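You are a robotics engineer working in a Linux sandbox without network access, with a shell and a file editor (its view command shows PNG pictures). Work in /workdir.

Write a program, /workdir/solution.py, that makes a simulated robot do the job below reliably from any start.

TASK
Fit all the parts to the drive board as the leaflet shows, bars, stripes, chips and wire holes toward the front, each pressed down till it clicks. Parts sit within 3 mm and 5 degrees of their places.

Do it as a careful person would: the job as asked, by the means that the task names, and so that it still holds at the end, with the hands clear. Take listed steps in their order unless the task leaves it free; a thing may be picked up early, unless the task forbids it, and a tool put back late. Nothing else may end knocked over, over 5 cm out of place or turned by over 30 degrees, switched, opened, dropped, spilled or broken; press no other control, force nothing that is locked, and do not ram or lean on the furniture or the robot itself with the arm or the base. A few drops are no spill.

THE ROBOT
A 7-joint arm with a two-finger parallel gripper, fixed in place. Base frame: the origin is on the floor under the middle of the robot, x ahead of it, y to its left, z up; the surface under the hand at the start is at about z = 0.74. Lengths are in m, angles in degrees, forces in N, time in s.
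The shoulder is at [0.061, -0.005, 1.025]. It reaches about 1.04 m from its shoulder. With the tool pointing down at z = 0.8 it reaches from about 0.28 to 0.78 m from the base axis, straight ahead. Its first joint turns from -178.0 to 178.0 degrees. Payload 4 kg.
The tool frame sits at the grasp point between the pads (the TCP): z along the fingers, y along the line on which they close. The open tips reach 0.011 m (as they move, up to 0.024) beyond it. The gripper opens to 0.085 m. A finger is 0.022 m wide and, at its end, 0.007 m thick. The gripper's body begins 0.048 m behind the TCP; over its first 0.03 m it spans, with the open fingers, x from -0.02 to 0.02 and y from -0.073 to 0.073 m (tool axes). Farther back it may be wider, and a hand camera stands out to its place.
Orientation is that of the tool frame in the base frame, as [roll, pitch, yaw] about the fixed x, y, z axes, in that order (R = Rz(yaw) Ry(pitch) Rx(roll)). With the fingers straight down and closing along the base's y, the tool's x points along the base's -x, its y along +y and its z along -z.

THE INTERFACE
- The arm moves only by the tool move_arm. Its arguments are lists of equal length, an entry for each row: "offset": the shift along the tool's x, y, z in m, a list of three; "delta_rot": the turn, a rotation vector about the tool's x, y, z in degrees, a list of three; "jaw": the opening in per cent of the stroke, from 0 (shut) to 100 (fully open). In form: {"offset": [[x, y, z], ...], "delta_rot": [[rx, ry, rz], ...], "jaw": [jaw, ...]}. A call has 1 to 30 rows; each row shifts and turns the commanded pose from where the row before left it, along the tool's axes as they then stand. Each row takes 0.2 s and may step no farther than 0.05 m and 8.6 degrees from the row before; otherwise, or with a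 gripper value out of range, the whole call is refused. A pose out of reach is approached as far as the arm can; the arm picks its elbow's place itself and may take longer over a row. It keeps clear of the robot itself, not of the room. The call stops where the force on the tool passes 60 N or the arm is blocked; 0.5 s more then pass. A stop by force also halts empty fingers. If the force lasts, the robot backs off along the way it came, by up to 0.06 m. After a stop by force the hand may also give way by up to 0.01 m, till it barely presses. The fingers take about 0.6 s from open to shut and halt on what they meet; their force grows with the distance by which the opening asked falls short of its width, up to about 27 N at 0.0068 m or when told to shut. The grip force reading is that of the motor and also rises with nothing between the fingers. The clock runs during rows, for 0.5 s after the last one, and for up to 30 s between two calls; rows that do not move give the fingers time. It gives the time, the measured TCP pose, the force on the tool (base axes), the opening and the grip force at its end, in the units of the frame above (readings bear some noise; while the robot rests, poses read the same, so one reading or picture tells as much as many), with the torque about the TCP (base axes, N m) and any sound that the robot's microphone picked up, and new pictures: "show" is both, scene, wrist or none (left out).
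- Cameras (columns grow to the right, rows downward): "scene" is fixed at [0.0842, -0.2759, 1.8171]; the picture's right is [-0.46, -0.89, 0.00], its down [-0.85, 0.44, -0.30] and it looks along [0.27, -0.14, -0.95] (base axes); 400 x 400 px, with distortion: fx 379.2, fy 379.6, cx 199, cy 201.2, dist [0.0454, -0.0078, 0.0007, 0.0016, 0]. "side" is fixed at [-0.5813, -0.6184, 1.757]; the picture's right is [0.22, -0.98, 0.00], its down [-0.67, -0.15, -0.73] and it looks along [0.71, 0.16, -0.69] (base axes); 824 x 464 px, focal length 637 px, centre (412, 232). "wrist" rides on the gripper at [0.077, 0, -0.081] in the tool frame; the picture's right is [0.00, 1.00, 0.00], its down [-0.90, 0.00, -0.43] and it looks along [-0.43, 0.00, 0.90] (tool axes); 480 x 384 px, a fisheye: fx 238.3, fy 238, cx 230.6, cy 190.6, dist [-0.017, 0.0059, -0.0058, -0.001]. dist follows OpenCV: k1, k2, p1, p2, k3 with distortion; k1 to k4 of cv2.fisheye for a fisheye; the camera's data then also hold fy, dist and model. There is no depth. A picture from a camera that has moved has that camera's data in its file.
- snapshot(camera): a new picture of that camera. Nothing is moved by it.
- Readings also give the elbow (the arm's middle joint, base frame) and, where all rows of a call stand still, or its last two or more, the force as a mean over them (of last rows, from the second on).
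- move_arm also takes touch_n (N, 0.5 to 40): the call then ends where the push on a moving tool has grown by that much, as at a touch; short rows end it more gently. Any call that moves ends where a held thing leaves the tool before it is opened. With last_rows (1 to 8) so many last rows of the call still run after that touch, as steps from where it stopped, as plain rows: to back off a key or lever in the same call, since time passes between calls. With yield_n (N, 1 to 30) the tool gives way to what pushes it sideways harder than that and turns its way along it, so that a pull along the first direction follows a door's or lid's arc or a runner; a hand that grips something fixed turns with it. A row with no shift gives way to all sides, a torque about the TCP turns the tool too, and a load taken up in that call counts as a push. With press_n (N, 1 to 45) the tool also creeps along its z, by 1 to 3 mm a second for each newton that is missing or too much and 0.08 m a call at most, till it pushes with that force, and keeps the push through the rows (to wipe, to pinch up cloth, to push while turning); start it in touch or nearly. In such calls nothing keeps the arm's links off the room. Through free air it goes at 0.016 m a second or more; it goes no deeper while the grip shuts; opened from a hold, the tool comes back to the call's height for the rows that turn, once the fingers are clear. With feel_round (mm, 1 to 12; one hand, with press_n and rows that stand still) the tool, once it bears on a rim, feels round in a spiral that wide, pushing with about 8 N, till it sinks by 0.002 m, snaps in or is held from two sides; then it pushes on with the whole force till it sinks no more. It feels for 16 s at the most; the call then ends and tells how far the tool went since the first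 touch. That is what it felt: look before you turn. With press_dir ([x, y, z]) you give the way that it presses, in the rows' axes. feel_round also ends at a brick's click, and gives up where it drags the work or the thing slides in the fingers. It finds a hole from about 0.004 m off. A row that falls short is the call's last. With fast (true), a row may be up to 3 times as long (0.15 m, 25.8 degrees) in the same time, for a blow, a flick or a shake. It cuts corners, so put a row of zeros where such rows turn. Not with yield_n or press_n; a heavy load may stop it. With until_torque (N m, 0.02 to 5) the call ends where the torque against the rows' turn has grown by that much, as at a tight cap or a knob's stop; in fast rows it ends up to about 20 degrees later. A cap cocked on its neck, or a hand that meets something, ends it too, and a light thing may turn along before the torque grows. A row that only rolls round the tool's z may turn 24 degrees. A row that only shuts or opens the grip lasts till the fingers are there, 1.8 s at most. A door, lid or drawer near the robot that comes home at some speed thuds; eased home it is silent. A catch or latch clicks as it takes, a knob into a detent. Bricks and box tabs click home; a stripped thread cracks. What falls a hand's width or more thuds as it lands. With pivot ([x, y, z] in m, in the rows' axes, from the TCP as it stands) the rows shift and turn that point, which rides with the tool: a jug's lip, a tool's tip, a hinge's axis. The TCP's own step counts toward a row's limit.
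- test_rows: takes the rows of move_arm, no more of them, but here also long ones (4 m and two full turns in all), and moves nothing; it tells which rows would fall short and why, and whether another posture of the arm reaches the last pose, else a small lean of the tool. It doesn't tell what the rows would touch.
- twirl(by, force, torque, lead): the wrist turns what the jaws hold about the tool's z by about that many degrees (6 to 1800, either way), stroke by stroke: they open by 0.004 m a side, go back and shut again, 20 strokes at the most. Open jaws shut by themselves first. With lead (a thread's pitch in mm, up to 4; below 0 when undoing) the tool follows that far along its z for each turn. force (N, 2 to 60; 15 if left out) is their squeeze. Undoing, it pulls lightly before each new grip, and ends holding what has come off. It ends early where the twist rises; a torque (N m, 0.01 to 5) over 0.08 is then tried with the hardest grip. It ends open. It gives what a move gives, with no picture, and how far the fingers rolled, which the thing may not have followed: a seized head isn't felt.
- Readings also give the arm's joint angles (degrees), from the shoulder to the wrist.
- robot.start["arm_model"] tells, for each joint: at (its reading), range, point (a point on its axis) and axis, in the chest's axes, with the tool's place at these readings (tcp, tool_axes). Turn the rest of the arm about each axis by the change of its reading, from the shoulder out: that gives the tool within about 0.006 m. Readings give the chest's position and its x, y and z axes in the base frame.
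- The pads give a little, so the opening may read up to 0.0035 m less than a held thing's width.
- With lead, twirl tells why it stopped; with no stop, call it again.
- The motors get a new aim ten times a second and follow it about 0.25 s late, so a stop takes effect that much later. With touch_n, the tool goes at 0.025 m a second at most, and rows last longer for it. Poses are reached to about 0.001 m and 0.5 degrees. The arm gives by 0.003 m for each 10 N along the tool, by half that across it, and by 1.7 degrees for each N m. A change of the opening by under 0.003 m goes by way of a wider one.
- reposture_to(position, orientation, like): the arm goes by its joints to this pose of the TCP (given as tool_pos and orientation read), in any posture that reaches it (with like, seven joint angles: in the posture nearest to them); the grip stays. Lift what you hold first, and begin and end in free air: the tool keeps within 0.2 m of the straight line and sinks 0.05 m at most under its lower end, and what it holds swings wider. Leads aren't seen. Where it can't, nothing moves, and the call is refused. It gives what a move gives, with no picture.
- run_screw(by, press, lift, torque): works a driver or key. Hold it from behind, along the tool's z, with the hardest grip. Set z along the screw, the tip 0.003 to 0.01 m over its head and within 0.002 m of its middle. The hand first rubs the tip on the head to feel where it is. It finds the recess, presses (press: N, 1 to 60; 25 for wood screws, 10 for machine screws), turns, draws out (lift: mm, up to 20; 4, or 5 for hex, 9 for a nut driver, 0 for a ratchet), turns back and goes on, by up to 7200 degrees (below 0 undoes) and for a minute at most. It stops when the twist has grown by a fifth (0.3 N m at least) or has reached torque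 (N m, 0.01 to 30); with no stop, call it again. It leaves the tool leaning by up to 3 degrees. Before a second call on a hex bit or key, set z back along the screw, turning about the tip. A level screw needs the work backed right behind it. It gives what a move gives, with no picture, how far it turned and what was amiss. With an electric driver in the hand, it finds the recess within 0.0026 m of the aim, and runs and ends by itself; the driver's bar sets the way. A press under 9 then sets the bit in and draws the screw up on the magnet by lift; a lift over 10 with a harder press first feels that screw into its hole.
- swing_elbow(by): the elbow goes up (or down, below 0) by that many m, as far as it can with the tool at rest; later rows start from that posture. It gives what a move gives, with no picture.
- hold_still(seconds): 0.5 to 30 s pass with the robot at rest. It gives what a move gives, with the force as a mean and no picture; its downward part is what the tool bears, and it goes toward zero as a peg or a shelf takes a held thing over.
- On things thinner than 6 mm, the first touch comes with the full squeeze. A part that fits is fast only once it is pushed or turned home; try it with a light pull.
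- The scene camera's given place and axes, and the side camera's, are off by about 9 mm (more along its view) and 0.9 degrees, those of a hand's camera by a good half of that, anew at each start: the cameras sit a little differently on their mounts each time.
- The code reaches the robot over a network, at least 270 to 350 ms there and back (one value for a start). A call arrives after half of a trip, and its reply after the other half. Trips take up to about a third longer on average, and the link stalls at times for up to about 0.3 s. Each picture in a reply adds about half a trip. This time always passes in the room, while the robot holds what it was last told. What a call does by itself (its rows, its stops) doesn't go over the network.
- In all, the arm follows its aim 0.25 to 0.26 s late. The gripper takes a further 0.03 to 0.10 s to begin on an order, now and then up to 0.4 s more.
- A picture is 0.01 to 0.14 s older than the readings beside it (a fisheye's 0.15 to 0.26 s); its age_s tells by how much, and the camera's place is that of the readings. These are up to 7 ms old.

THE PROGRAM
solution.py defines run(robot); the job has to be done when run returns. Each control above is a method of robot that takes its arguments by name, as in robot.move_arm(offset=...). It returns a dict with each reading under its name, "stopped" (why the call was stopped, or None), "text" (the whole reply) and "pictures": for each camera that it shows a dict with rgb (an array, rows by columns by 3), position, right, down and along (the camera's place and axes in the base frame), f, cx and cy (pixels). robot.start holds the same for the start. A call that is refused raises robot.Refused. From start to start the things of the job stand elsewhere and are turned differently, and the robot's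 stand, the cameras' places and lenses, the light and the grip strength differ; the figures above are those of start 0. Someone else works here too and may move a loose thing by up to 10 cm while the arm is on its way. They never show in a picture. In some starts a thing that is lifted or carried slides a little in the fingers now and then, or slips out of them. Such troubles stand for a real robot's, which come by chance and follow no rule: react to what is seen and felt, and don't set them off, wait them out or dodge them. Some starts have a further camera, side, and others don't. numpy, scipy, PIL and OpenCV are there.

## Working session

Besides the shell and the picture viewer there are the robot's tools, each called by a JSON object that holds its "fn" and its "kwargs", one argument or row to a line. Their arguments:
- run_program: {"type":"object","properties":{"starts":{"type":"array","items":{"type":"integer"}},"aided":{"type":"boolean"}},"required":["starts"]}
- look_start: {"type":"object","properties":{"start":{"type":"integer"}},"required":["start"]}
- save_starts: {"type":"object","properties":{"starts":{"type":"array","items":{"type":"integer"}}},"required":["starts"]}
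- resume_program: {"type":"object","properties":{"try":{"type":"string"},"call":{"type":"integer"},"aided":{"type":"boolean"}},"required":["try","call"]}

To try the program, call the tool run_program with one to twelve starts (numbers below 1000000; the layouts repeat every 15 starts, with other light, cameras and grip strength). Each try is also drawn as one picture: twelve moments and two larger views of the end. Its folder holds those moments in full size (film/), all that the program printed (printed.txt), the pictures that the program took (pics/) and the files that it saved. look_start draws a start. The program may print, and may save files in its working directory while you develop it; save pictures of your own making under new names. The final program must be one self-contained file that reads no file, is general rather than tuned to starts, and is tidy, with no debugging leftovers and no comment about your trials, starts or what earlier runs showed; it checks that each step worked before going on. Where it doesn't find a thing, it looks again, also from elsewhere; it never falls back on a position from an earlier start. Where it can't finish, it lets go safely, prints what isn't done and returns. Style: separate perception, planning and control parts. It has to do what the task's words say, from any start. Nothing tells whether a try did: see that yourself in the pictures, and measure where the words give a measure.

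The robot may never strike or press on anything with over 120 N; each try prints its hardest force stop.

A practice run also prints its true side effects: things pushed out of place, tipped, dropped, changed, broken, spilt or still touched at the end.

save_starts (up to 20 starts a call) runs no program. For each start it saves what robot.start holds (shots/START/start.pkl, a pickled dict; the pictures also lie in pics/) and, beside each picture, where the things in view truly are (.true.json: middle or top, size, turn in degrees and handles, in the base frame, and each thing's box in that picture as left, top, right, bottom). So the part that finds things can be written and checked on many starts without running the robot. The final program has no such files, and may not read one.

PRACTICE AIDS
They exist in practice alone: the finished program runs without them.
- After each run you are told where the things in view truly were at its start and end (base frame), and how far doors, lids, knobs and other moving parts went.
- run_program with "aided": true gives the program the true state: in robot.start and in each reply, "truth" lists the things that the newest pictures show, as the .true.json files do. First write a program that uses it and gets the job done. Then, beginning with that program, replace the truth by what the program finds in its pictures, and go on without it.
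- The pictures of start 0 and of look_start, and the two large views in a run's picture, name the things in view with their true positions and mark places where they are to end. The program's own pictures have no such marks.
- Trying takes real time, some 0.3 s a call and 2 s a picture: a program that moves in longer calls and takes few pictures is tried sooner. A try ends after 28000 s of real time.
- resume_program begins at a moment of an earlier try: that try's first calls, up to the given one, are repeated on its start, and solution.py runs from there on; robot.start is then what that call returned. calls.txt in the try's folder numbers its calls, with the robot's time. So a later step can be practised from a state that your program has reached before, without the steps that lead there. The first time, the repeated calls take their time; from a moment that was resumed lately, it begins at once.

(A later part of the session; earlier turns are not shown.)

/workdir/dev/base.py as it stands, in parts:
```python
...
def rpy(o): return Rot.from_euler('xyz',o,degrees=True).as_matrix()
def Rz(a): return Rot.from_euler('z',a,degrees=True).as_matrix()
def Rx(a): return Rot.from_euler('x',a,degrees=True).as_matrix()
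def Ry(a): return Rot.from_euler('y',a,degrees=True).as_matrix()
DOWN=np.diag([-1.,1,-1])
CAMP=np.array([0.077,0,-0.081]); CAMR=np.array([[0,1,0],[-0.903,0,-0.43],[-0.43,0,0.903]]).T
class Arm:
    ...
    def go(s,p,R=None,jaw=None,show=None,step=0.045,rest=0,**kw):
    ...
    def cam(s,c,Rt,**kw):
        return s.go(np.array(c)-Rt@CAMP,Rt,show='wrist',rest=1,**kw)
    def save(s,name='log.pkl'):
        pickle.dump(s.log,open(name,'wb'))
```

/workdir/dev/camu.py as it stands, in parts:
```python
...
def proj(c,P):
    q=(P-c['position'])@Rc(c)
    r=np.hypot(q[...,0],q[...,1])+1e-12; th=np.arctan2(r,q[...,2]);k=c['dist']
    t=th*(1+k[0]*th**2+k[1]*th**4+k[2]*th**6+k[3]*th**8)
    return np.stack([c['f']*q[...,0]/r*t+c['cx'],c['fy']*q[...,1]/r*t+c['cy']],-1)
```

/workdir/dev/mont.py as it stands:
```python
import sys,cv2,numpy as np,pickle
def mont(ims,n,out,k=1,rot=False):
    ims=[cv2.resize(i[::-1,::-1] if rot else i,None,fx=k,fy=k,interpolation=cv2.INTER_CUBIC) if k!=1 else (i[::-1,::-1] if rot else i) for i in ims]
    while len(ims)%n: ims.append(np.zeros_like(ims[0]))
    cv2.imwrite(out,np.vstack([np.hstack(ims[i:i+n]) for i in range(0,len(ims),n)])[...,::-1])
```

View /workdir/v/a.png

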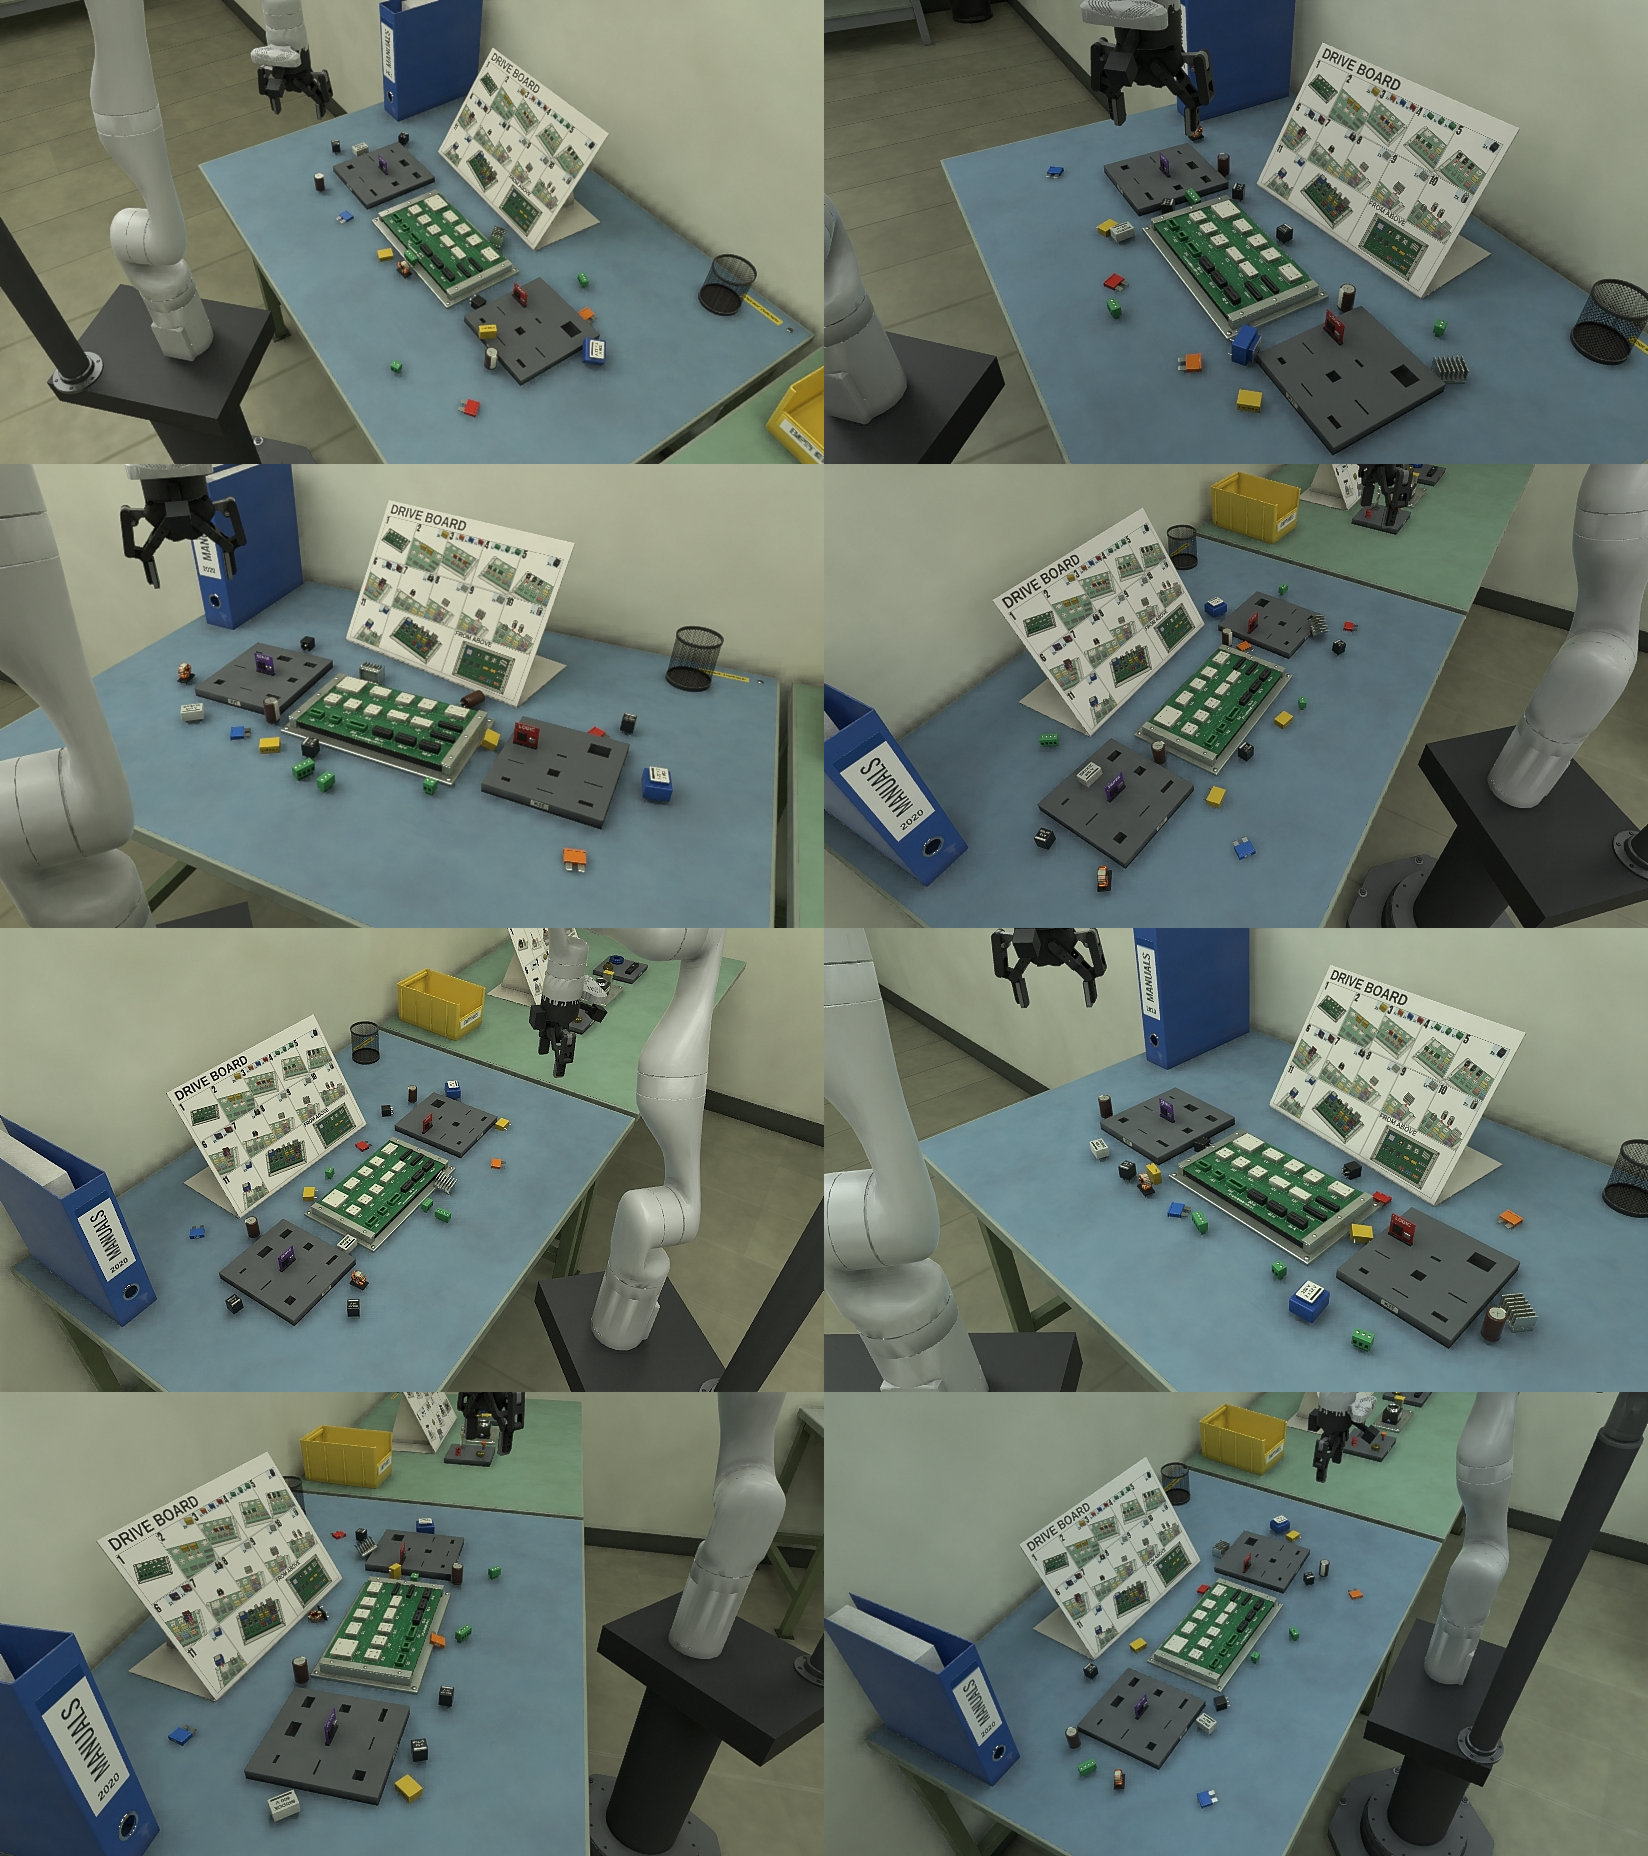

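```bash
cd /workdir
cat > dev/ba0.py <<'EOF'
import sys; sys.path.insert(0,'dev')
from mont import *; from camu import *
from base import *
from scipy.optimize import least_squares
L=pickle.load(open('runs/003_start12/log.pkl','rb'))[:9]
C=[l['pictures']['wrist'] for l in L]
for l in L:
    c=l['pictures']['wrist'];R=rpy(l['orientation'])
    print(np.round(R.T@(c['position']-l['tool_pos']),4),np.round(Rot.from_matrix(R.T@Rc(c)).as_euler('xyz',degrees=True),2),c['age_s'],c['position'])
print({k:v for k,v in C[0].items() if k!='rgb'})
def o(i,k,x,y): return (C[i],479-((x-960*(k%2))/2-.25),383-((y-768*(k//2))/2-.25))
for n,ob in dict(c1l=[o(1,0,557,341),o(3,1,1538,207),o(7,3,1261,1227),o(5,2,816,1212)],c2r=[o(1,0,707,342),o(7,3,1470,1229),o(5,2,918,1202)],
  screwL=[o(1,0,239,350),o(3,1,1146,240),o(5,2,402,1223)],screwR=[o(1,0,816,347),o(3,1,1835,247),o(7,3,1665,1221)],
  corner=[o(1,0,254,518),o(3,1,1155,457)],K1=[o(1,0,303,396),o(3,1,1213,289),o(5,2,505,1286)],fuse=[o(1,0,571,470),o(3,1,1558,373),o(7,3,1288,1381)],
  trayc=[o(1,0,171,502),o(3,1,1066,441),o(5,2,278,1403)],trayb=[o(1,0,187,499),o(3,1,1087,437),o(5,2,297,1390)]).items(): print(n,tri(ob).round(4))
EOF
python3 dev/ba0.py
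```

```text
[ 0.078  -0.0009 -0.0811] [-2.556e+01 -3.000e-02  8.999e+01] 0.211 [0.5404 0.1083 1.0497]
[ 0.0781 -0.0008 -0.0811] [-2.555e+01  5.000e-02  9.000e+01] 0.199 [0.5389 0.1079 0.9697]
[ 0.078  -0.0007 -0.0813] [-2.551e+01  1.000e-02  9.001e+01] 0.21 [0.499  0.0172 0.9223]
[ 0.0781 -0.0006 -0.0809] [-2.557e+01  3.000e-02  8.999e+01] 0.191 [0.4987 0.1092 0.9202]
[ 0.0781 -0.0007 -0.0812] [-2.554e+01  1.000e-02  8.998e+01] 0.199 [0.4985 0.1989 0.9208]
[ 0.0775 -0.0008 -0.0813] [-2.555e+01 -2.000e-02  9.000e+01] 0.211 [0.5793 0.1994 0.9201]
[ 0.0781 -0.0009 -0.0812] [-2.55e+01  2.00e-02  9.00e+01] 0.215 [0.5795 0.1081 0.9207]
[ 0.078  -0.0006 -0.0812] [-2.548e+01 -2.000e-02  9.000e+01] 0.22 [0.5799 0.0191 0.9198]
[ 0.0778 -0.0007 -0.0811] [-2.557e+01  4.000e-02  8.999e+01] 0.218 [0.4975 0.1116 1.0477]
{'position': array([0.5404, 0.1083, 1.0497]), 'right': array([ 0.0024,  1.    , -0.0019]), 'down': array([ 1.    , -0.0024, -0.0025]), 'along': array([-0.0025, -0.0019, -1.    ]), 'f': 238.3, 'cx': 230.6, 'cy': 190.6, 'fy': 238.0, 'dist': array([-0.017 ,  0.0059, -0.0058, -0.001 ]), 'model': 'fisheye', 'age_s': 0.211}
c1l [0.5567 0.0827 0.7752]
c2r [0.5572 0.0149 0.774 ]
screwL [0.5561 0.2303 0.7679]
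screwR [ 0.557  -0.0507  0.7726]
corner [0.4691 0.2352 0.7506]
K1 [0.5342 0.1968 0.765 ]
fuse [0.5026 0.0774 0.7769]
trayc [0.4729 0.2926 0.7524]
trayb [0.4735 0.2885 0.7404]
```

```bash
cd /workdir; cat > dev/ba1.py <<'EOF'
import sys; sys.path.insert(0,'dev')
from mont import *; from camu import *
from base import *
L=pickle.load(open('runs/003_start12/log.pkl','rb'))[:9]
C=[l['pictures']['wrist'] for l in L]
def rect(c,z,x0,x1,y0,y1,res,o=np.array([0.557,0.090])):
    X,Y=np.meshgrid(np.arange(x0,x1,res),np.arange(y1,y0,-res))
    P=np.stack([o[0]+Y,o[1]-X,X*0+z],-1)
    uv=proj(c,P).astype(np.float32)
    return cv2.remap(c['rgb'],uv[...,0],uv[...,1],cv2.INTER_CUBIC)
a=rect(C[5],0.773,-0.17,0.0,-0.1,0.1,0.0002)
b=rect(C[7],0.773,0.0,0.17,-0.1,0.1,0.0002)
im=np.hstack([a,b]).copy()
cv2.imwrite('v/a.png',im[...,::-1])
EOF
python3 dev/ba1.py
```

```text
(no output)
```

View /workdir/v/a.png

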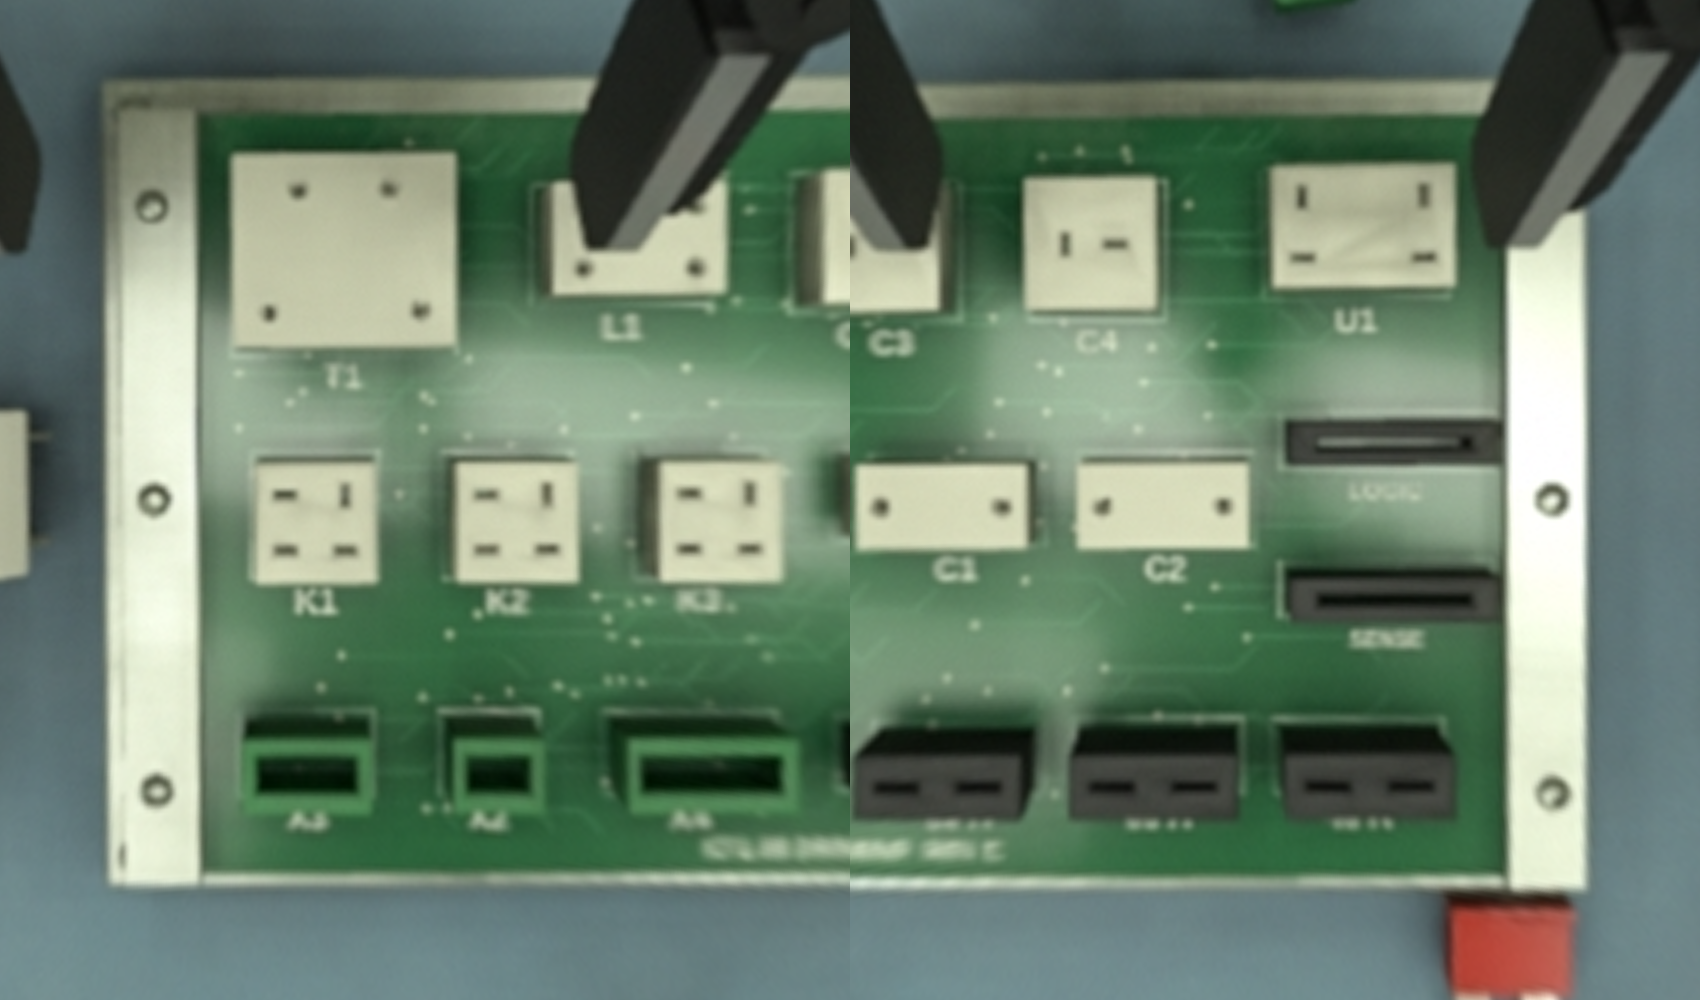

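```bash
cd /workdir; cat > dev/ex1.py <<'EOF'
import time
def look(a,P,d,yaw,tilt,up=8,roll=0):
    R=Rz(yaw)@Rx(roll)@DOWN@Ry(tilt)
    los=R@Ry(-25.5+up)@np.array([0,0,1.])
    c=np.array(P)-los*d
    p=c-R@CAMP
    if np.linalg.norm(p-a.p)>0.12 or Rot.from_matrix(R.T@a.R).magnitude()>0.5:
        a.go([a.p[0],a.p[1],max(a.p[2],0.87)]); a.go([p[0],p[1],max(p[2],0.87)],R)
    return a.cam(c,R)
def run(robot):
    a=Arm(robot)
    B=np.array([0.557,0.09,0.773])
    for yaw in [0,-90,-180,-270]:
        if yaw==-180:
            a.go([0.5,0.09,0.95],Rz(-170)@DOWN)
        for dy in [-0.08,0,0.08]:
            look(a,B+[0,dy,0],0.17,yaw,10 if dy else 0)
        look(a,B,0.25,yaw,-10 if yaw==0 else 10)
    a.go([0.5,0.09,0.95],Rz(-180)@DOWN)
    a.go([0.5,0.09,0.95],Rz(-90)@DOWN)
    a.go([0.5,0.09,0.85],Rz(0)@DOWN)
    print('precision')
    T=np.array([0.52,0.1,0.83])
    for k in range(3):
        T=T+[0.01,0.02,0]
        a.go(T)
        for i in range(3):
            e=T-np.array(a.last['tool_pos']); print(np.round(e*1000,2))
            a.go(a.p+e)
        print(np.round((T-np.array(a.last['tool_pos']))*1000,2))
        print(robot.hold_still(seconds=1)['tool_pos'],a.last['tool_pos'])
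    for j in [100,60,40,30,20,10,0]:
        a.go(a.p,jaw=j,rest=3,show='wrist')
    a.save()
EOF
cat dev/base.py dev/ex1.py > solution.py
```

```text
(no output)
```

{"fn": "run_program", "kwargs": {
  "starts": [12]
}}

```text
start 12: the program ran to its end; ended at 90 s after 54 calls; force stops 0; side effects: none; picture: runs/005_start12/film.png
truly, at the start (base frame, m): film capacitor middle [0.54, -0.359, 0.747], turned -3.0 degrees; film capacitor middle [0.454, 0.498, 0.747], turned 72.0 degrees; red fuse middle [0.443, -0.051, 0.744], turned 90.0 degrees; blue fuse middle [0.379, 0.376, 0.744], turned 82.0 degrees; orange fuse middle [0.397, 0.055, 0.744], turned -63.0 degrees; three-way connector middle [0.683, -0.005, 0.747], turned -82.0 degrees; two-way connector middle [0.689, 0.054, 0.752], turned -131.0 degrees; four-way connector middle [0.385, 0.289, 0.752], turned 143.0 degrees; cube relay middle [0.505, 0.499, 0.756], turned 95.0 degrees; cube relay middle [0.657, -0.348, 0.751], turned 125.0 degrees; cube relay middle [0.582, 0.512, 0.756], turned -116.0 degrees; red card middle [0.605, -0.144, 0.774], turned -90.0 degrees; purple card middle [0.573, 0.38, 0.774], turned -90.0 degrees; ring inductor middle [0.406, 0.121, 0.759], turned 125.0 degrees; power module middle [0.558, 0.273, 0.753], turned 180.0 degrees; round capacitor middle [0.694, 0.516, 0.764], turned -22.0 degrees
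truly, at the end (base frame, m): film capacitor middle [0.54, -0.359, 0.747], turned -3.0 degrees; film capacitor middle [0.454, 0.498, 0.747], turned 72.0 degrees; red fuse middle [0.443, -0.051, 0.744], turned 90.0 degrees; blue fuse middle [0.379, 0.376, 0.744], turned 82.0 degrees; orange fuse middle [0.397, 0.055, 0.744], turned -63.0 degrees; three-way connector middle [0.683, -0.005, 0.747], turned -82.0 degrees; two-way connector middle [0.689, 0.054, 0.752], turned -131.0 degrees; four-way connector middle [0.385, 0.289, 0.752], turned 143.0 degrees; cube relay middle [0.505, 0.499, 0.756], turned 95.0 degrees; cube relay middle [0.657, -0.348, 0.751], turned 125.0 degrees; cube relay middle [0.582, 0.512, 0.756], turned -116.0 degrees; red card middle [0.605, -0.144, 0.774], turned -90.0 degrees; purple card middle [0.573, 0.38, 0.774], turned -90.0 degrees; ring inductor middle [0.406, 0.121, 0.759], turned 125.0 degrees; power module middle [0.558, 0.273, 0.753], turned 180.0 degrees; round capacitor middle [0.694, 0.516, 0.764], turned -22.0 degrees
6, 35.8, 54.0, 136.0]
[-0.7  0.  -0.2]
[0.5307, 0.12, 0.8303] [0.5307, 0.12, 0.8302]
go [0.54 0.14 0.83] err [-0.5 -0.2  0.5] rot [ 0.1  0.2 -0.1] F [0.5, 1.2, -0.1] w 0.0852 None [-7.9, 46.9, -41.2, 91.5, 35.7, 55.6, 134.9]
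[ 0.5  0.2 -0.5]
go [0.5405 0.1402 0.8295] err [ 0.1 -0.5  0.9] rot [ 0.   0.1 -0.1] F [-0.6, -1.4, 0.8] w 0.0852 None [-8.0, 47.0, -41.3, 91.4, 35.7, 55.6, 135.0]
[-0.6  0.3 -0.4]
go [0.5399 0.1405 0.8291] err [ 0.4 -0.7  0. ] rot [ 0.   0.1 -0.1] F [0.5, -0.1, -0.1] w 0.0852 None [-7.9, 47.1, -41.2, 91.5, 35.8, 55.5, 134.9]
[-0.3  0.2  0.9]
go [0.5396 0.1407 0.83  ] err [ 0.8 -0.7  0.3] rot [ 0.   0.1 -0.1] F [0.2, -0.5, -0.8] w 0.0852 None [-8.0, 47.0, -41.2, 91.5, 35.7, 55.6, 135.0]
[-0.4  0.  -0.3]
[0.5404, 0.14, 0.8302] [0.5404, 0.14, 0.8303]
go [0.55 0.16 0.83] err [ 0.6 -0.9  0.6] rot [ 0.1  0.2 -0.1] F [-0.9, 0.4, 0.4] w 0.0852 None [-5.3, 48.5, -40.9, 88.0, 35.6, 57.4, 134.3]
[-0.6  0.9 -0.6]
go [0.5494 0.1609 0.8294] err [ 0.3 -0.3 -0.2] rot [ 0.   0.1 -0.1] F [0.7, 0.5, -0.2] w 0.0852 None [-5.1, 48.5, -40.9, 88.2, 35.7, 57.1, 134.0]
[ 0.3 -0.6  0.8]
go [0.5497 0.1603 0.8302] err [ 0.5 -0.9  0. ] rot [ 0.   0.1 -0.1] F [0.0, -0.1, 0.3] w 0.0852 None [-5.3, 48.4, -41.0, 88.1, 35.6, 57.2, 134.2]
[-0.2  0.6 -0.2]
go [0.5495 0.1609 0.83  ] err [-0.2 -1.1  0.4] rot [ 0.   0.1 -0.1] F [0.0, -0.9, 0.4] w 0.0852 None [-5.3, 48.3, -41.0, 88.3, 35.6, 57.1, 134.1]
[ 0.7  0.2 -0.4]
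[0.5493, 0.1598, 0.8303] [0.5493, 0.1598, 0.8304]
go [0.5495 0.1609 0.83  ] err [-0.2 -1.1  0.3] rot [ 0.   0.1 -0.1] F [0.3, -0.2, -0.9] w 0.0852 None [-5.3, 48.3, -41.0, 88.3, 35.6, 57.2, 134.1]
go [0.5495 0.1609 0.83  ] err [-0.2 -1.1  0.3] rot [ 0.   0.1 -0.1] F [0.9, 0.6, -1.2] w 0.0511 None [-5.3, 48.3, -41.0, 88.3, 35.6, 57.2, 134.1]
go [0.5495 0.1609 0.83  ] err [-0.2 -1.2  0.3] rot [ 0.   0.1 -0.1] F [0.3, -0.2, 0.7] w 0.0341 None [-5.3, 48.3, -41.0, 88.3, 35.6, 57.2, 134.1]
go [0.5495 0.1609 0.83  ] err [-0.2 -1.2  0.3] rot [ 0.   0.1 -0.1] F [-0.2, 0.9, 0.0] w 0.0252 None [-5.3, 48.3, -41.0, 88.3, 35.6, 57.2, 134.1]
go [0.5495 0.1609 0.83  ] err [-0.2 -1.2  0.3] rot [ 0.   0.1 -0.1] F [-0.3, -0.5, 0.2] w 0.0173 None [-5.3, 48.3, -41.0, 88.3, 35.6, 57.2, 134.1]
go [0.5495 0.1609 0.83  ] err [-0.2 -1.1  0.3] rot [ 0.   0.1 -0.1] F [0.3, 0.3, -0.7] w 0.0081 None [-5.3, 48.3, -41.0, 88.3, 35.6, 57.2, 134.1]
go [0.5495 0.1609 0.83  ] err [-0.2 -1.1  0.3] rot [ 0.   0.1 -0.1] F [0.1, 0.5, -0.1] w 0.0002 None [-5.3, 48.3, -41.0, 88.3, 35.6, 57.2, 134.1]
```

```bash
cd /workdir; cut -c1-170 runs/005_start12/printed.txt
```

```text
go [0.4413 0.1294 1.0624] err [ 0.  -0.2  0. ] rot [0. 0. 0.] F [0.1, 1.3, 0.3] w 0.0852 None [-24.5, 24.0, -63.8, 87.1, 21.6, 82.3, 139.8]
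go [0.5966 0.01   0.87  ] err [-0.6 -0.6 -2.2] rot [-0.18  0.1  -0.1 ] F [0.2, 0.3, 0.7] w 0.0852 None [-20.7, 56.4, -49.1, 67.8, 36.6, 81.8, 154.7]
go [0.5966 0.01   0.8484] err [-1.1 -0.5 -0. ] rot [-0.08 -0.1  -0.1 ] F [-0.9, 0.0, 0.2] w 0.0852 None [-20.7, 57.5, -48.4, 69.5, 37.4, 79.2, 154.0]
go [0.5829 0.09   0.8541] err [-0.7  0.5 -0.9] rot [-0.1 -0.2 -0. ] F [-0.1, 0.5, -0.5] w 0.0852 None [-16.2, 50.4, -48.7, 83.9, 40.1, 63.8, 140.1]
go [0.5966 0.17   0.8484] err [-1.8  0.7 -1.4] rot [-0.   0.1  0. ] F [-0.1, -0.3, -0.5] w 0.0852 None [-3.2, 59.9, -47.4, 62.7, 35.2, 80.9, 141.5]
go [0.5966 0.17   0.87  ] err [-1.1  0.4 -1.1] rot [-0.1  0.1  0. ] F [0.7, -0.2, -0.3] w 0.0852 None [-3.0, 58.6, -47.8, 61.1, 34.3, 83.4, 142.1]
go [0.5315 0.09   0.9284] err [-0.1 -1.4  0.1] rot [-0.18 -0.2   0.1 ] F [-0.2, 0.2, 0.1] w 0.0852 None [-23.8, 34.2, -54.6, 99.8, 39.1, 54.9, 134.6]
go [0.5315 0.09   0.9284] err [ 0.2 -1.3 -0.2] rot [-0.18 -0.    0.1 ] F [0.3, 0.1, 0.2] w 0.0852 None [-23.7, 34.3, -54.5, 99.7, 39.1, 55.1, 134.6]
go [0.5315 0.09   0.9284] err [ 0.1 -1.3 -0.1] rot [-0.18 -0.1   0.1 ] F [0.5, -0.1, 0.2] w 0.0852 None [-23.7, 34.3, -54.5, 99.7, 39.1, 55.1, 134.6]
go [ 0.557  -0.0296  0.87  ] err [-0.8 -0.6  0. ] rot [0.05 0.1  0.3 ] F [-0.2, 0.2, -0.2] w 0.0852 None [-30.0, 41.7, -34.1, 89.1, 14.2, 55.9, 84.7]
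go [ 0.557  -0.0296  0.8484] err [-1.2 -0.7  1.2] rot [-0.02  0.    0.1 ] F [-0.1, 0.3, 0.6] w 0.0852 None [-29.7, 43.2, -33.3, 90.5, 15.2, 53.0, 84.4]
go [0.557  0.0641 0.8541] err [-0.3 -0.   1.2] rot [-0.   0.1  0.1] F [0.4, -0.1, -0.7] w 0.0852 None [-9.1, 40.5, -26.7, 90.4, 20.9, 54.2, 65.5]
go [0.557  0.1304 0.8484] err [-1.9 -0.1  1.2] rot [0.08 0.   0.1 ] F [0.2, 0.6, 0.3] w 0.0852 None [-10.6, 42.7, -32.0, 90.9, 14.9, 49.6, 66.7]
go [0.557  0.0609 0.9277] err [ 0.1 -0.1  2.3] rot [-0.02  0.1   0.1 ] F [-0.6, 0.4, 0.1] w 0.0852 None [-20.5, 36.5, -35.4, 85.7, 11.6, 62.0, 75.6]
go [0.5  0.09 0.95] err [-0.5 -1.1 -0.7] rot [-0.1 -0.1 -0. ] F [0.0, 0.1, -0.7] w 0.0852 None [3.0, 24.9, -12.0, 93.9, 5.8, 61.9, -6.7]
go [0.5  0.09 0.95] err [-0.6 -1.1 -0.7] rot [-0.1 -0.1 -0.1] F [-0.2, 0.2, -0.8] w 0.0852 None [3.0, 24.9, -12.1, 93.9, 5.9, 61.9, -6.6]
go [0.5174 0.01   0.87  ] err [-0.2 -0.7 -0.3] rot [ 0.03 -0.3  -0.2 ] F [0.0, 1.0, -0.5] w 0.0852 None [-4.4, 26.9, -7.5, 109.5, 6.5, 34.3, -6.8]
go [0.5174 0.01   0.8484] err [-0.2 -1.2  0.6] rot [-0.07 -0.3  -0.2 ] F [0.5, 0.0, -0.7] w 0.0852 None [-3.8, 29.0, -6.7, 110.9, 7.1, 30.7, -7.4]
go [0.5311 0.09   0.8541] err [-0.9 -0.9 -0.7] rot [ 0.  -0.  -0.2] F [1.1, 0.4, 0.6] w 0.0852 None [5.2, 35.5, -8.2, 95.8, 6.2, 49.2, -15.8]
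go [0.5174 0.17   0.8484] err [-0.2  0.3  1.3] rot [-0.12 -0.2   0.1 ] F [0.0, 0.4, -0.2] w 0.0852 None [20.1, 32.0, -3.8, 104.4, 10.5, 35.1, -31.4]
go [0.5279 0.09   0.9277] err [ 1.7 -2.6 -0.1] rot [-0.02 -0.1   0.1 ] F [0.0, -0.1, 0.5] w 0.0852 None [6.9, 23.6, -6.6, 101.0, 6.7, 46.0, -17.1]
go [0.5279 0.09   0.9277] err [ 1.6 -2.5 -0.5] rot [-0.12 -0.2   0.1 ] F [0.2, -0.1, -0.4] w 0.0852 None [7.0, 23.7, -6.5, 101.0, 6.8, 46.0, -17.2]
go [0.557  0.0496 0.87  ] err [ 0.4 -0.3  0.3] rot [ 0.2 -0.1  0. ] F [-0.3, 0.3, -0.6] w 0.0852 None [24.6, 37.8, 21.3, 89.8, -3.7, 55.4, -95.2]
go [0.557  0.0496 0.8484] err [ 0.8 -0.6  0.1] rot [-0.07  0.   -0.2 ] F [0.3, -0.7, -0.3] w 0.0852 None [24.3, 39.9, 20.9, 90.7, -4.2, 52.9, -95.1]
go [0.557  0.1159 0.8541] err [-0.1 -1.3 -1.5] rot [-0.1 -0.1 -0.2] F [0.4, 0.0, 0.3] w 0.0852 None [22.1, 38.8, 15.2, 89.7, -12.0, 53.2, -92.7]
go [0.557  0.2096 0.8484] err [-1.1 -1.8 -0.6] rot [0.08 0.   0.1 ] F [0.0, 0.6, -0.3] w 0.0852 None [38.3, 45.4, 19.3, 78.8, -5.0, 61.6, -111.5]
go [0.557  0.2096 0.87  ] err [-1.  -1.7 -1.5] rot [ 0.18 -0.1   0.1 ] F [-0.8, 0.3, -1.5] w 0.0852 None [38.4, 43.9, 19.6, 77.6, -4.8, 64.1, -111.4]
go [0.557  0.1191 0.9277] err [ 0.8 -1.4 -2.3] rot [ 0.18 -0.2   0.1 ] F [0.0, -0.3, 0.4] w 0.0852 None [31.1, 36.0, 21.0, 81.4, -2.9, 66.7, -102.5]
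go [0.557  0.1191 0.9277] err [ 0.7 -1.3 -2.4] rot [ 0.18 -0.1   0.1 ] F [0.1, -0.4, -0.3] w 0.0852 None [31.3, 36.0, 21.1, 81.3, -2.8, 66.8, -102.6]
go [0.5  0.09 0.95] err [-0.7 -2.1  2.1] rot [-0.1  0.2  0.2] F [-0.7, -0.3, 0.1] w 0.0852 None [8.7, 24.0, -3.7, 94.2, 1.8, 61.7, -13.0]
go [0.5  0.09 0.95] err [ 0.2 -1.   0.6] rot [-0.1 -0.1 -0.2] F [-0.1, -0.2, -0.1] w 0.0852 None [-5.6, 26.4, -24.8, 93.5, 12.3, 62.7, 67.6]
go [0.5  0.09 0.85] err [0. 0. 0.] rot [ 0.   0.2 -0.2] F [0.6, 0.9, 0.0] w 0.0852 None [-16.4, 40.6, -43.7, 100.9, 34.3, 52.8, 138.2]
precision
go [0.53 0.12 0.83] err [0.3 1.  0.6] rot [ 0.1  0.3 -0.1] F [0.2, -0.6, 0.1] w 0.0852 None [-10.6, 45.7, -41.5, 94.4, 35.7, 54.2, 136.0]
[-0.3 -1.  -0.6]
go [0.5297 0.119  0.8294] err [-0.3  0.5 -0.3] rot [ 0.   0.1 -0.1] F [1.1, -0.5, 0.8] w 0.0852 None [-10.8, 45.6, -41.5, 94.9, 35.9, 53.7, 135.9]
[0.6 0.5 0.9]
go [0.5303 0.1195 0.8303] err [ 0.3 -0.2  0.3] rot [ 0.   0.1 -0.1] F [0.6, 0.1, -0.3] w 0.0852 None [-10.8, 45.6, -41.5, 94.6, 35.8, 54.0, 136.0]
[-0.6  0.7 -0.6]
go [0.5297 0.1202 0.8297] err [ 1.  -0.2  0.5] rot [ 0.   0.1 -0.1] F [0.2, -0.1, -1.0] w 0.0852 None [-10.7, 45.7, -41.5, 94.6, 35.8, 54.0, 136.0]
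[-0.7  0.  -0.2]
[0.5307, 0.12, 0.8303] [0.5307, 0.12, 0.8302]
go [0.54 0.14 0.83] err [-0.5 -0.2  0.5] rot [ 0.1  0.2 -0.1] F [0.5, 1.2, -0.1] w 0.0852 None [-7.9, 46.9, -41.2, 91.5, 35.7, 55.6, 134.9]
[ 0.5  0.2 -0.5]
go [0.5405 0.1402 0.8295] err [ 0.1 -0.5  0.9] rot [ 0.   0.1 -0.1] F [-0.6, -1.4, 0.8] w 0.0852 None [-8.0, 47.0, -41.3, 91.4, 35.7, 55.6, 135.0]
[-0.6  0.3 -0.4]
go [0.5399 0.1405 0.8291] err [ 0.4 -0.7  0. ] rot [ 0.   0.1 -0.1] F [0.5, -0.1, -0.1] w 0.0852 None [-7.9, 47.1, -41.2, 91.5, 35.8, 55.5, 134.9]
[-0.3  0.2  0.9]
go [0.5396 0.1407 0.83  ] err [ 0.8 -0.7  0.3] rot [ 0.   0.1 -0.1] F [0.2, -0.5, -0.8] w 0.0852 None [-8.0, 47.0, -41.2, 91.5, 35.7, 55.6, 135.0]
[-0.4  0.  -0.3]
[0.5404, 0.14, 0.8302] [0.5404, 0.14, 0.8303]
go [0.55 0.16 0.83] err [ 0.6 -0.9  0.6] rot [ 0.1  0.2 -0.1] F [-0.9, 0.4, 0.4] w 0.0852 None [-5.3, 48.5, -40.9, 88.0, 35.6, 57.4, 134.3]
[-0.6  0.9 -0.6]
go [0.5494 0.1609 0.8294] err [ 0.3 -0.3 -0.2] rot [ 0.   0.1 -0.1] F [0.7, 0.5, -0.2] w 0.0852 None [-5.1, 48.5, -40.9, 88.2, 35.7, 57.1, 134.0]
[ 0.3 -0.6  0.8]
go [0.5497 0.1603 0.8302] err [ 0.5 -0.9  0. ] rot [ 0.   0.1 -0.1] F [0.0, -0.1, 0.3] w 0.0852 None [-5.3, 48.4, -41.0, 88.1, 35.6, 57.2, 134.2]
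[-0.2  0.6 -0.2]
go [0.5495 0.1609 0.83  ] err [-0.2 -1.1  0.4] rot [ 0.   0.1 -0.1] F [0.0, -0.9, 0.4] w 0.0852 None [-5.3, 48.3, -41.0, 88.3, 35.6, 57.1, 134.1]
[ 0.7  0.2 -0.4]
[0.5493, 0.1598, 0.8303] [0.5493, 0.1598, 0.8304]
go [0.5495 0.1609 0.83  ] err [-0.2 -1.1  0.3] rot [ 0.   0.1 -0.1] F [0.3, -0.2, -0.9] w 0.0852 None [-5.3, 48.3, -41.0, 88.3, 35.6, 57.2, 134.1]
go [0.5495 0.1609 0.83  ] err [-0.2 -1.1  0.3] rot [ 0.   0.1 -0.1] F [0.9, 0.6, -1.2] w 0.0511 None [-5.3, 48.3, -41.0, 88.3, 35.6, 57.2, 134.1]
go [0.5495 0.1609 0.83  ] err [-0.2 -1.2  0.3] rot [ 0.   0.1 -0.1] F [0.3, -0.2, 0.7] w 0.0341 None [-5.3, 48.3, -41.0, 88.3, 35.6, 57.2, 134.1]
go [0.5495 0.1609 0.83  ] err [-0.2 -1.2  0.3] rot [ 0.   0.1 -0.1] F [-0.2, 0.9, 0.0] w 0.0252 None [-5.3, 48.3, -41.0, 88.3, 35.6, 57.2, 134.1]
go [0.5495 0.1609 0.83  ] err [-0.2 -1.2  0.3] rot [ 0.   0.1 -0.1] F [-0.3, -0.5, 0.2] w 0.0173 None [-5.3, 48.3, -41.0, 88.3, 35.6, 57.2, 134.1]
go [0.5495 0.1609 0.83  ] err [-0.2 -1.1  0.3] rot [ 0.   0.1 -0.1] F [0.3, 0.3, -0.7] w 0.0081 None [-5.3, 48.3, -41.0, 88.3, 35.6, 57.2, 134.1]
go [0.5495 0.1609 0.83  ] err [-0.2 -1.1  0.3] rot [ 0.   0.1 -0.1] F [0.1, 0.5, -0.1] w 0.0002 None [-5.3, 48.3, -41.0, 88.3, 35.6, 57.2, 134.1]
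```

```bash
cd /workdir; cat > dev/ba2.py <<'EOF'
import sys; sys.path.insert(0,'dev')
from mont import *; from camu import *
from base import *
from scipy.optimize import least_squares
from scipy.ndimage import map_coordinates
L=pickle.load(open('runs/003_start12/log.pkl','rb'))[:9]+pickle.load(open('runs/005_start12/log.pkl','rb'))[:16]
C=[l['pictures']['wrist'] for l in L]
px=lambda x,y:((x*0.0002-0.17),(0.1-y*0.0002))
H={}
def add(n,pts,dx=0,dy=0):
    for i,p in enumerate(pts):
        x,y=px(*p); H[f'{n}{i}']=np.array([0.557+y+dy,0.090-x-dx,0.773])
add('T',[(297,189),(389,189),(268,313),(420,311)]); add('L',[(585,206),(696,206),(585,268),(696,268)])
for k,d in enumerate([0,201,404]): add(f'K{k}_',[(285+d,495),(345+d,495),(285+d,550),(345+d,550)])
add('C1_',[(880,507),(1002,507)]); add('C2_',[(1102,506),(1223,506)]); add('C4_',[(1065,244),(1115,244)]); add('C3_',[(845,244),(895,244)])
add('U',[(1302,196),(1424,195),(1302,258),(1424,257)]); add('SL',[(151,207),(153,500),(156,790)]); add('SR',[(1552,207),(1552,500),(1552,792)])
names=list(H); P=np.array([H[n] for n in names])
def camc(c,h,dv=np.zeros(6)):
    d=dict(c); R=Rc(c); d['position']=c['position']+R@(h[:3]+dv[:3]); R=R@Rot.from_rotvec(h[3:]+dv[3:]).as_matrix()
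    d['right'],d['down'],d['along']=R.T; return d
G=[c['rgb'].astype(float).mean(2) for c in C]
def measure(ci,c,p,win):
    g=np.arange(-win,win+1e-9,0.0002); X,Y=np.meshgrid(g,g)
    for it in range(4):
        Q=p+np.stack([X,Y,X*0],-1); uv=proj(c,Q)
        if uv.min()<3 or uv[...,0].max()>476 or uv[...,1].max()>380: return None
        v=map_coordinates(G[ci],[uv[...,1],uv[...,0]],order=1)
        m=np.hypot(X,Y)<win; hi=np.percentile(v[m],75)
        if hi<120: return None
        w=np.clip(hi*0.93-v,0,None)*m
        if w.max()<25: return None
        w=w**1.5
        p=p+np.array([(w*X).sum(),(w*Y).sum(),0])/w.sum()
    ring=(np.hypot(X,Y)>win*0.92)&m
    if v[ring].min()<hi*0.7: return None
    return proj(c,p)
h=np.zeros(6)
for rnd in range(5):
    obs=[]
    for ci,c in enumerate(C):
        if rnd==0 and ci>12: continue
        if rnd==1 and ci>16: continue
        cc=camc(c,h)
        for j,p in enumerate(P):
            if (cc['position']-p)[2]/np.linalg.norm(cc['position']-p)<0.75: continue
            uv=measure(ci,cc,p,0.0042)
            if uv is not None: obs.append((ci,j,*uv))
    obs=np.array(obs); ci=obs[:,0].astype(int); pj=obs[:,1].astype(int)
    def res(x,dv=None):
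        Pp=x[6:6+P.size].reshape(-1,3); r=np.zeros((len(obs),2))
        for i in set(ci): r[ci==i]=proj(camc(C[i],x[:6],np.zeros(6) if dv is None else dv[i]),Pp[pj[ci==i]])-obs[ci==i,2:]
        return np.r_[r.ravel(),x[:3]/0.005*0.2,x[3:6]/0.01*0.2,(Pp-P).ravel()]
    s=least_squares(res,np.r_[h,P.ravel()],loss='soft_l1',f_scale=0.3,x_scale=1e-3)
    h=s.x[:6];P=s.x[6:].reshape(-1,3); r=s.fun[:2*len(obs)].reshape(-1,2)
    print(len(obs),np.median(abs(r)),(h[:3]*1000).round(2),np.degrees(h[3:]).round(2))
for i in sorted(set(ci)): print(i,(ci==i).sum(),np.median(r[ci==i],0).round(2),(1.48*np.median(abs(r[ci==i]-np.median(r[ci==i],0)),0)).round(2))
o=(P[names.index('SL1')]+P[names.index('SR1')])/2; ex=P[names.index('SR1')]-P[names.index('SL1')]; yaw=np.degrees(np.arctan2(ex[1],ex[0])); print(o,yaw)
Q=(P-o)@Rz(yaw)
for n,q,p in zip(names,Q,P): print(n,(q[:2]*1000).round(2),round(p[2]*1000,2),(pj==names.index(n)).sum())
pickle.dump((h,o,yaw),open('v/cal12.pkl','wb'))
EOF
python3 dev/ba2.py
```

```text
289 0.17783438175402466 [-0.74  0.84  0.84] [0.29 0.42 0.41]
415 0.23969952767234304 [-0.43  2.    0.97] [0.36 0.44 0.36]
649 0.25479744892075473 [-0.75  1.44  0.52] [0.29 0.49 0.34]
649 0.25426091970511067 [-0.75  1.44  0.52] [0.29 0.49 0.34]
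649 0.25425651732392396 [-0.75  1.44  0.52] [0.29 0.49 0.34]
0 31 [0.28 0.18] [0.19 0.14]
1 29 [ 0.25 -0.18] [0.26 0.13]
2 13 [-0.07 -0.49] [0.32 0.4 ]
3 14 [ 0.28 -0.23] [0.27 0.2 ]
4 14 [-0.32  0.1 ] [0.18 0.19]
5 23 [ 0.26 -0.42] [0.13 0.12]
6 28 [0.6  0.33] [0.16 0.15]
7 19 [-0.75  0.26] [0.22 0.21]
8 31 [-0.3  -0.15] [0.14 0.16]
9 23 [-0.08  0.2 ] [0.14 0.19]
10 28 [ 0.02 -0.22] [0.3  0.19]
11 28 [0.72 0.04] [0.33 0.11]
12 26 [0.16 0.27] [0.16 0.18]
13 21 [-0.29  0.13] [0.11 0.07]
14 25 [-0.64  0.95] [0.19 0.29]
15 27 [0.12 0.78] [0.22 0.19]
16 38 [-0.12 -0.05] [0.16 0.12]
17 25 [-0.24 -0.15] [0.19 0.11]
18 34 [-0.35 -0.31] [0.21 0.19]
19 30 [ 0.15 -0.11] [0.17 0.25]
20 38 [-0.01  0.16] [0.17 0.16]
21 21 [-0.26  0.58] [0.16 0.2 ]
22 22 [ 0.32 -0.9 ] [0.28 0.4 ]
23 25 [-1.09 -1.27] [0.14 0.36]
24 36 [ 0.28 -0.1 ] [0.1  0.12]
[0.55787778 0.08942256 0.76896489] -90.04550838521845
T0 [-111.49   61.1 ] 773.0 13
T1 [-93.52  61.21] 773.2 12
T2 [-117.46   36.99] 772.94 14
T3 [-87.42  37.08] 773.37 17
L0 [-55.41  57.09] 773.46 17
L1 [-33.31  57.03] 773.39 21
L2 [-55.42  45.  ] 773.42 19
L3 [-33.24  45.09] 773.61 22
K0_0 [-114.4     0.42] 772.51 16
K0_1 [-102.52    0.4 ] 772.64 17
K0_2 [-114.4   -10.54] 772.71 17
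K0_3 [-102.58  -10.61] 772.59 17
K1_0 [-74.37   0.52] 772.56 18
K1_1 [-62.32   0.47] 772.96 21
K1_2 [-74.34 -10.5 ] 772.78 18
K1_3 [-62.3  -10.55] 773.04 21
K2_0 [-34.11   0.55] 773.27 24
K2_1 [-22.21   0.51] 773.18 23
K2_2 [-34.17 -10.45] 773.26 24
K2_3 [-22.19 -10.48] 773.22 24
C1_0 [ 5.89 -0.89] 773.57 24
C1_1 [29.93 -0.92] 773.74 22
C2_0 [49.86 -0.87] 773.81 20
C2_1 [73.92 -0.8 ] 773.59 18
C4_0 [42.78 51.09] 773.4 19
C4_1 [52.82 51.15] 773.06 17
C3_0 [-0.23 51.1 ] 773.17 22
C3_1 [ 9.83 51.1 ] 773.13 22
U0 [89.67 59.91] 773.65 11
U1 [113.96  60.38] 772.52 10
U2 [89.89 48.04] 773.36 14
U3 [113.72  48.11] 773.16 11
SL0 [-141.83   60.44] 769.0 7
SL1 [-141.26   -0.  ] 769.03 9
SL2 [-141.14  -59.96] 769.98 15
SR0 [141.02  60.11] 769.74 8
SR1 [141.26  -0.  ] 768.9 11
SR2 [141.22 -60.  ] 769.52 14
```

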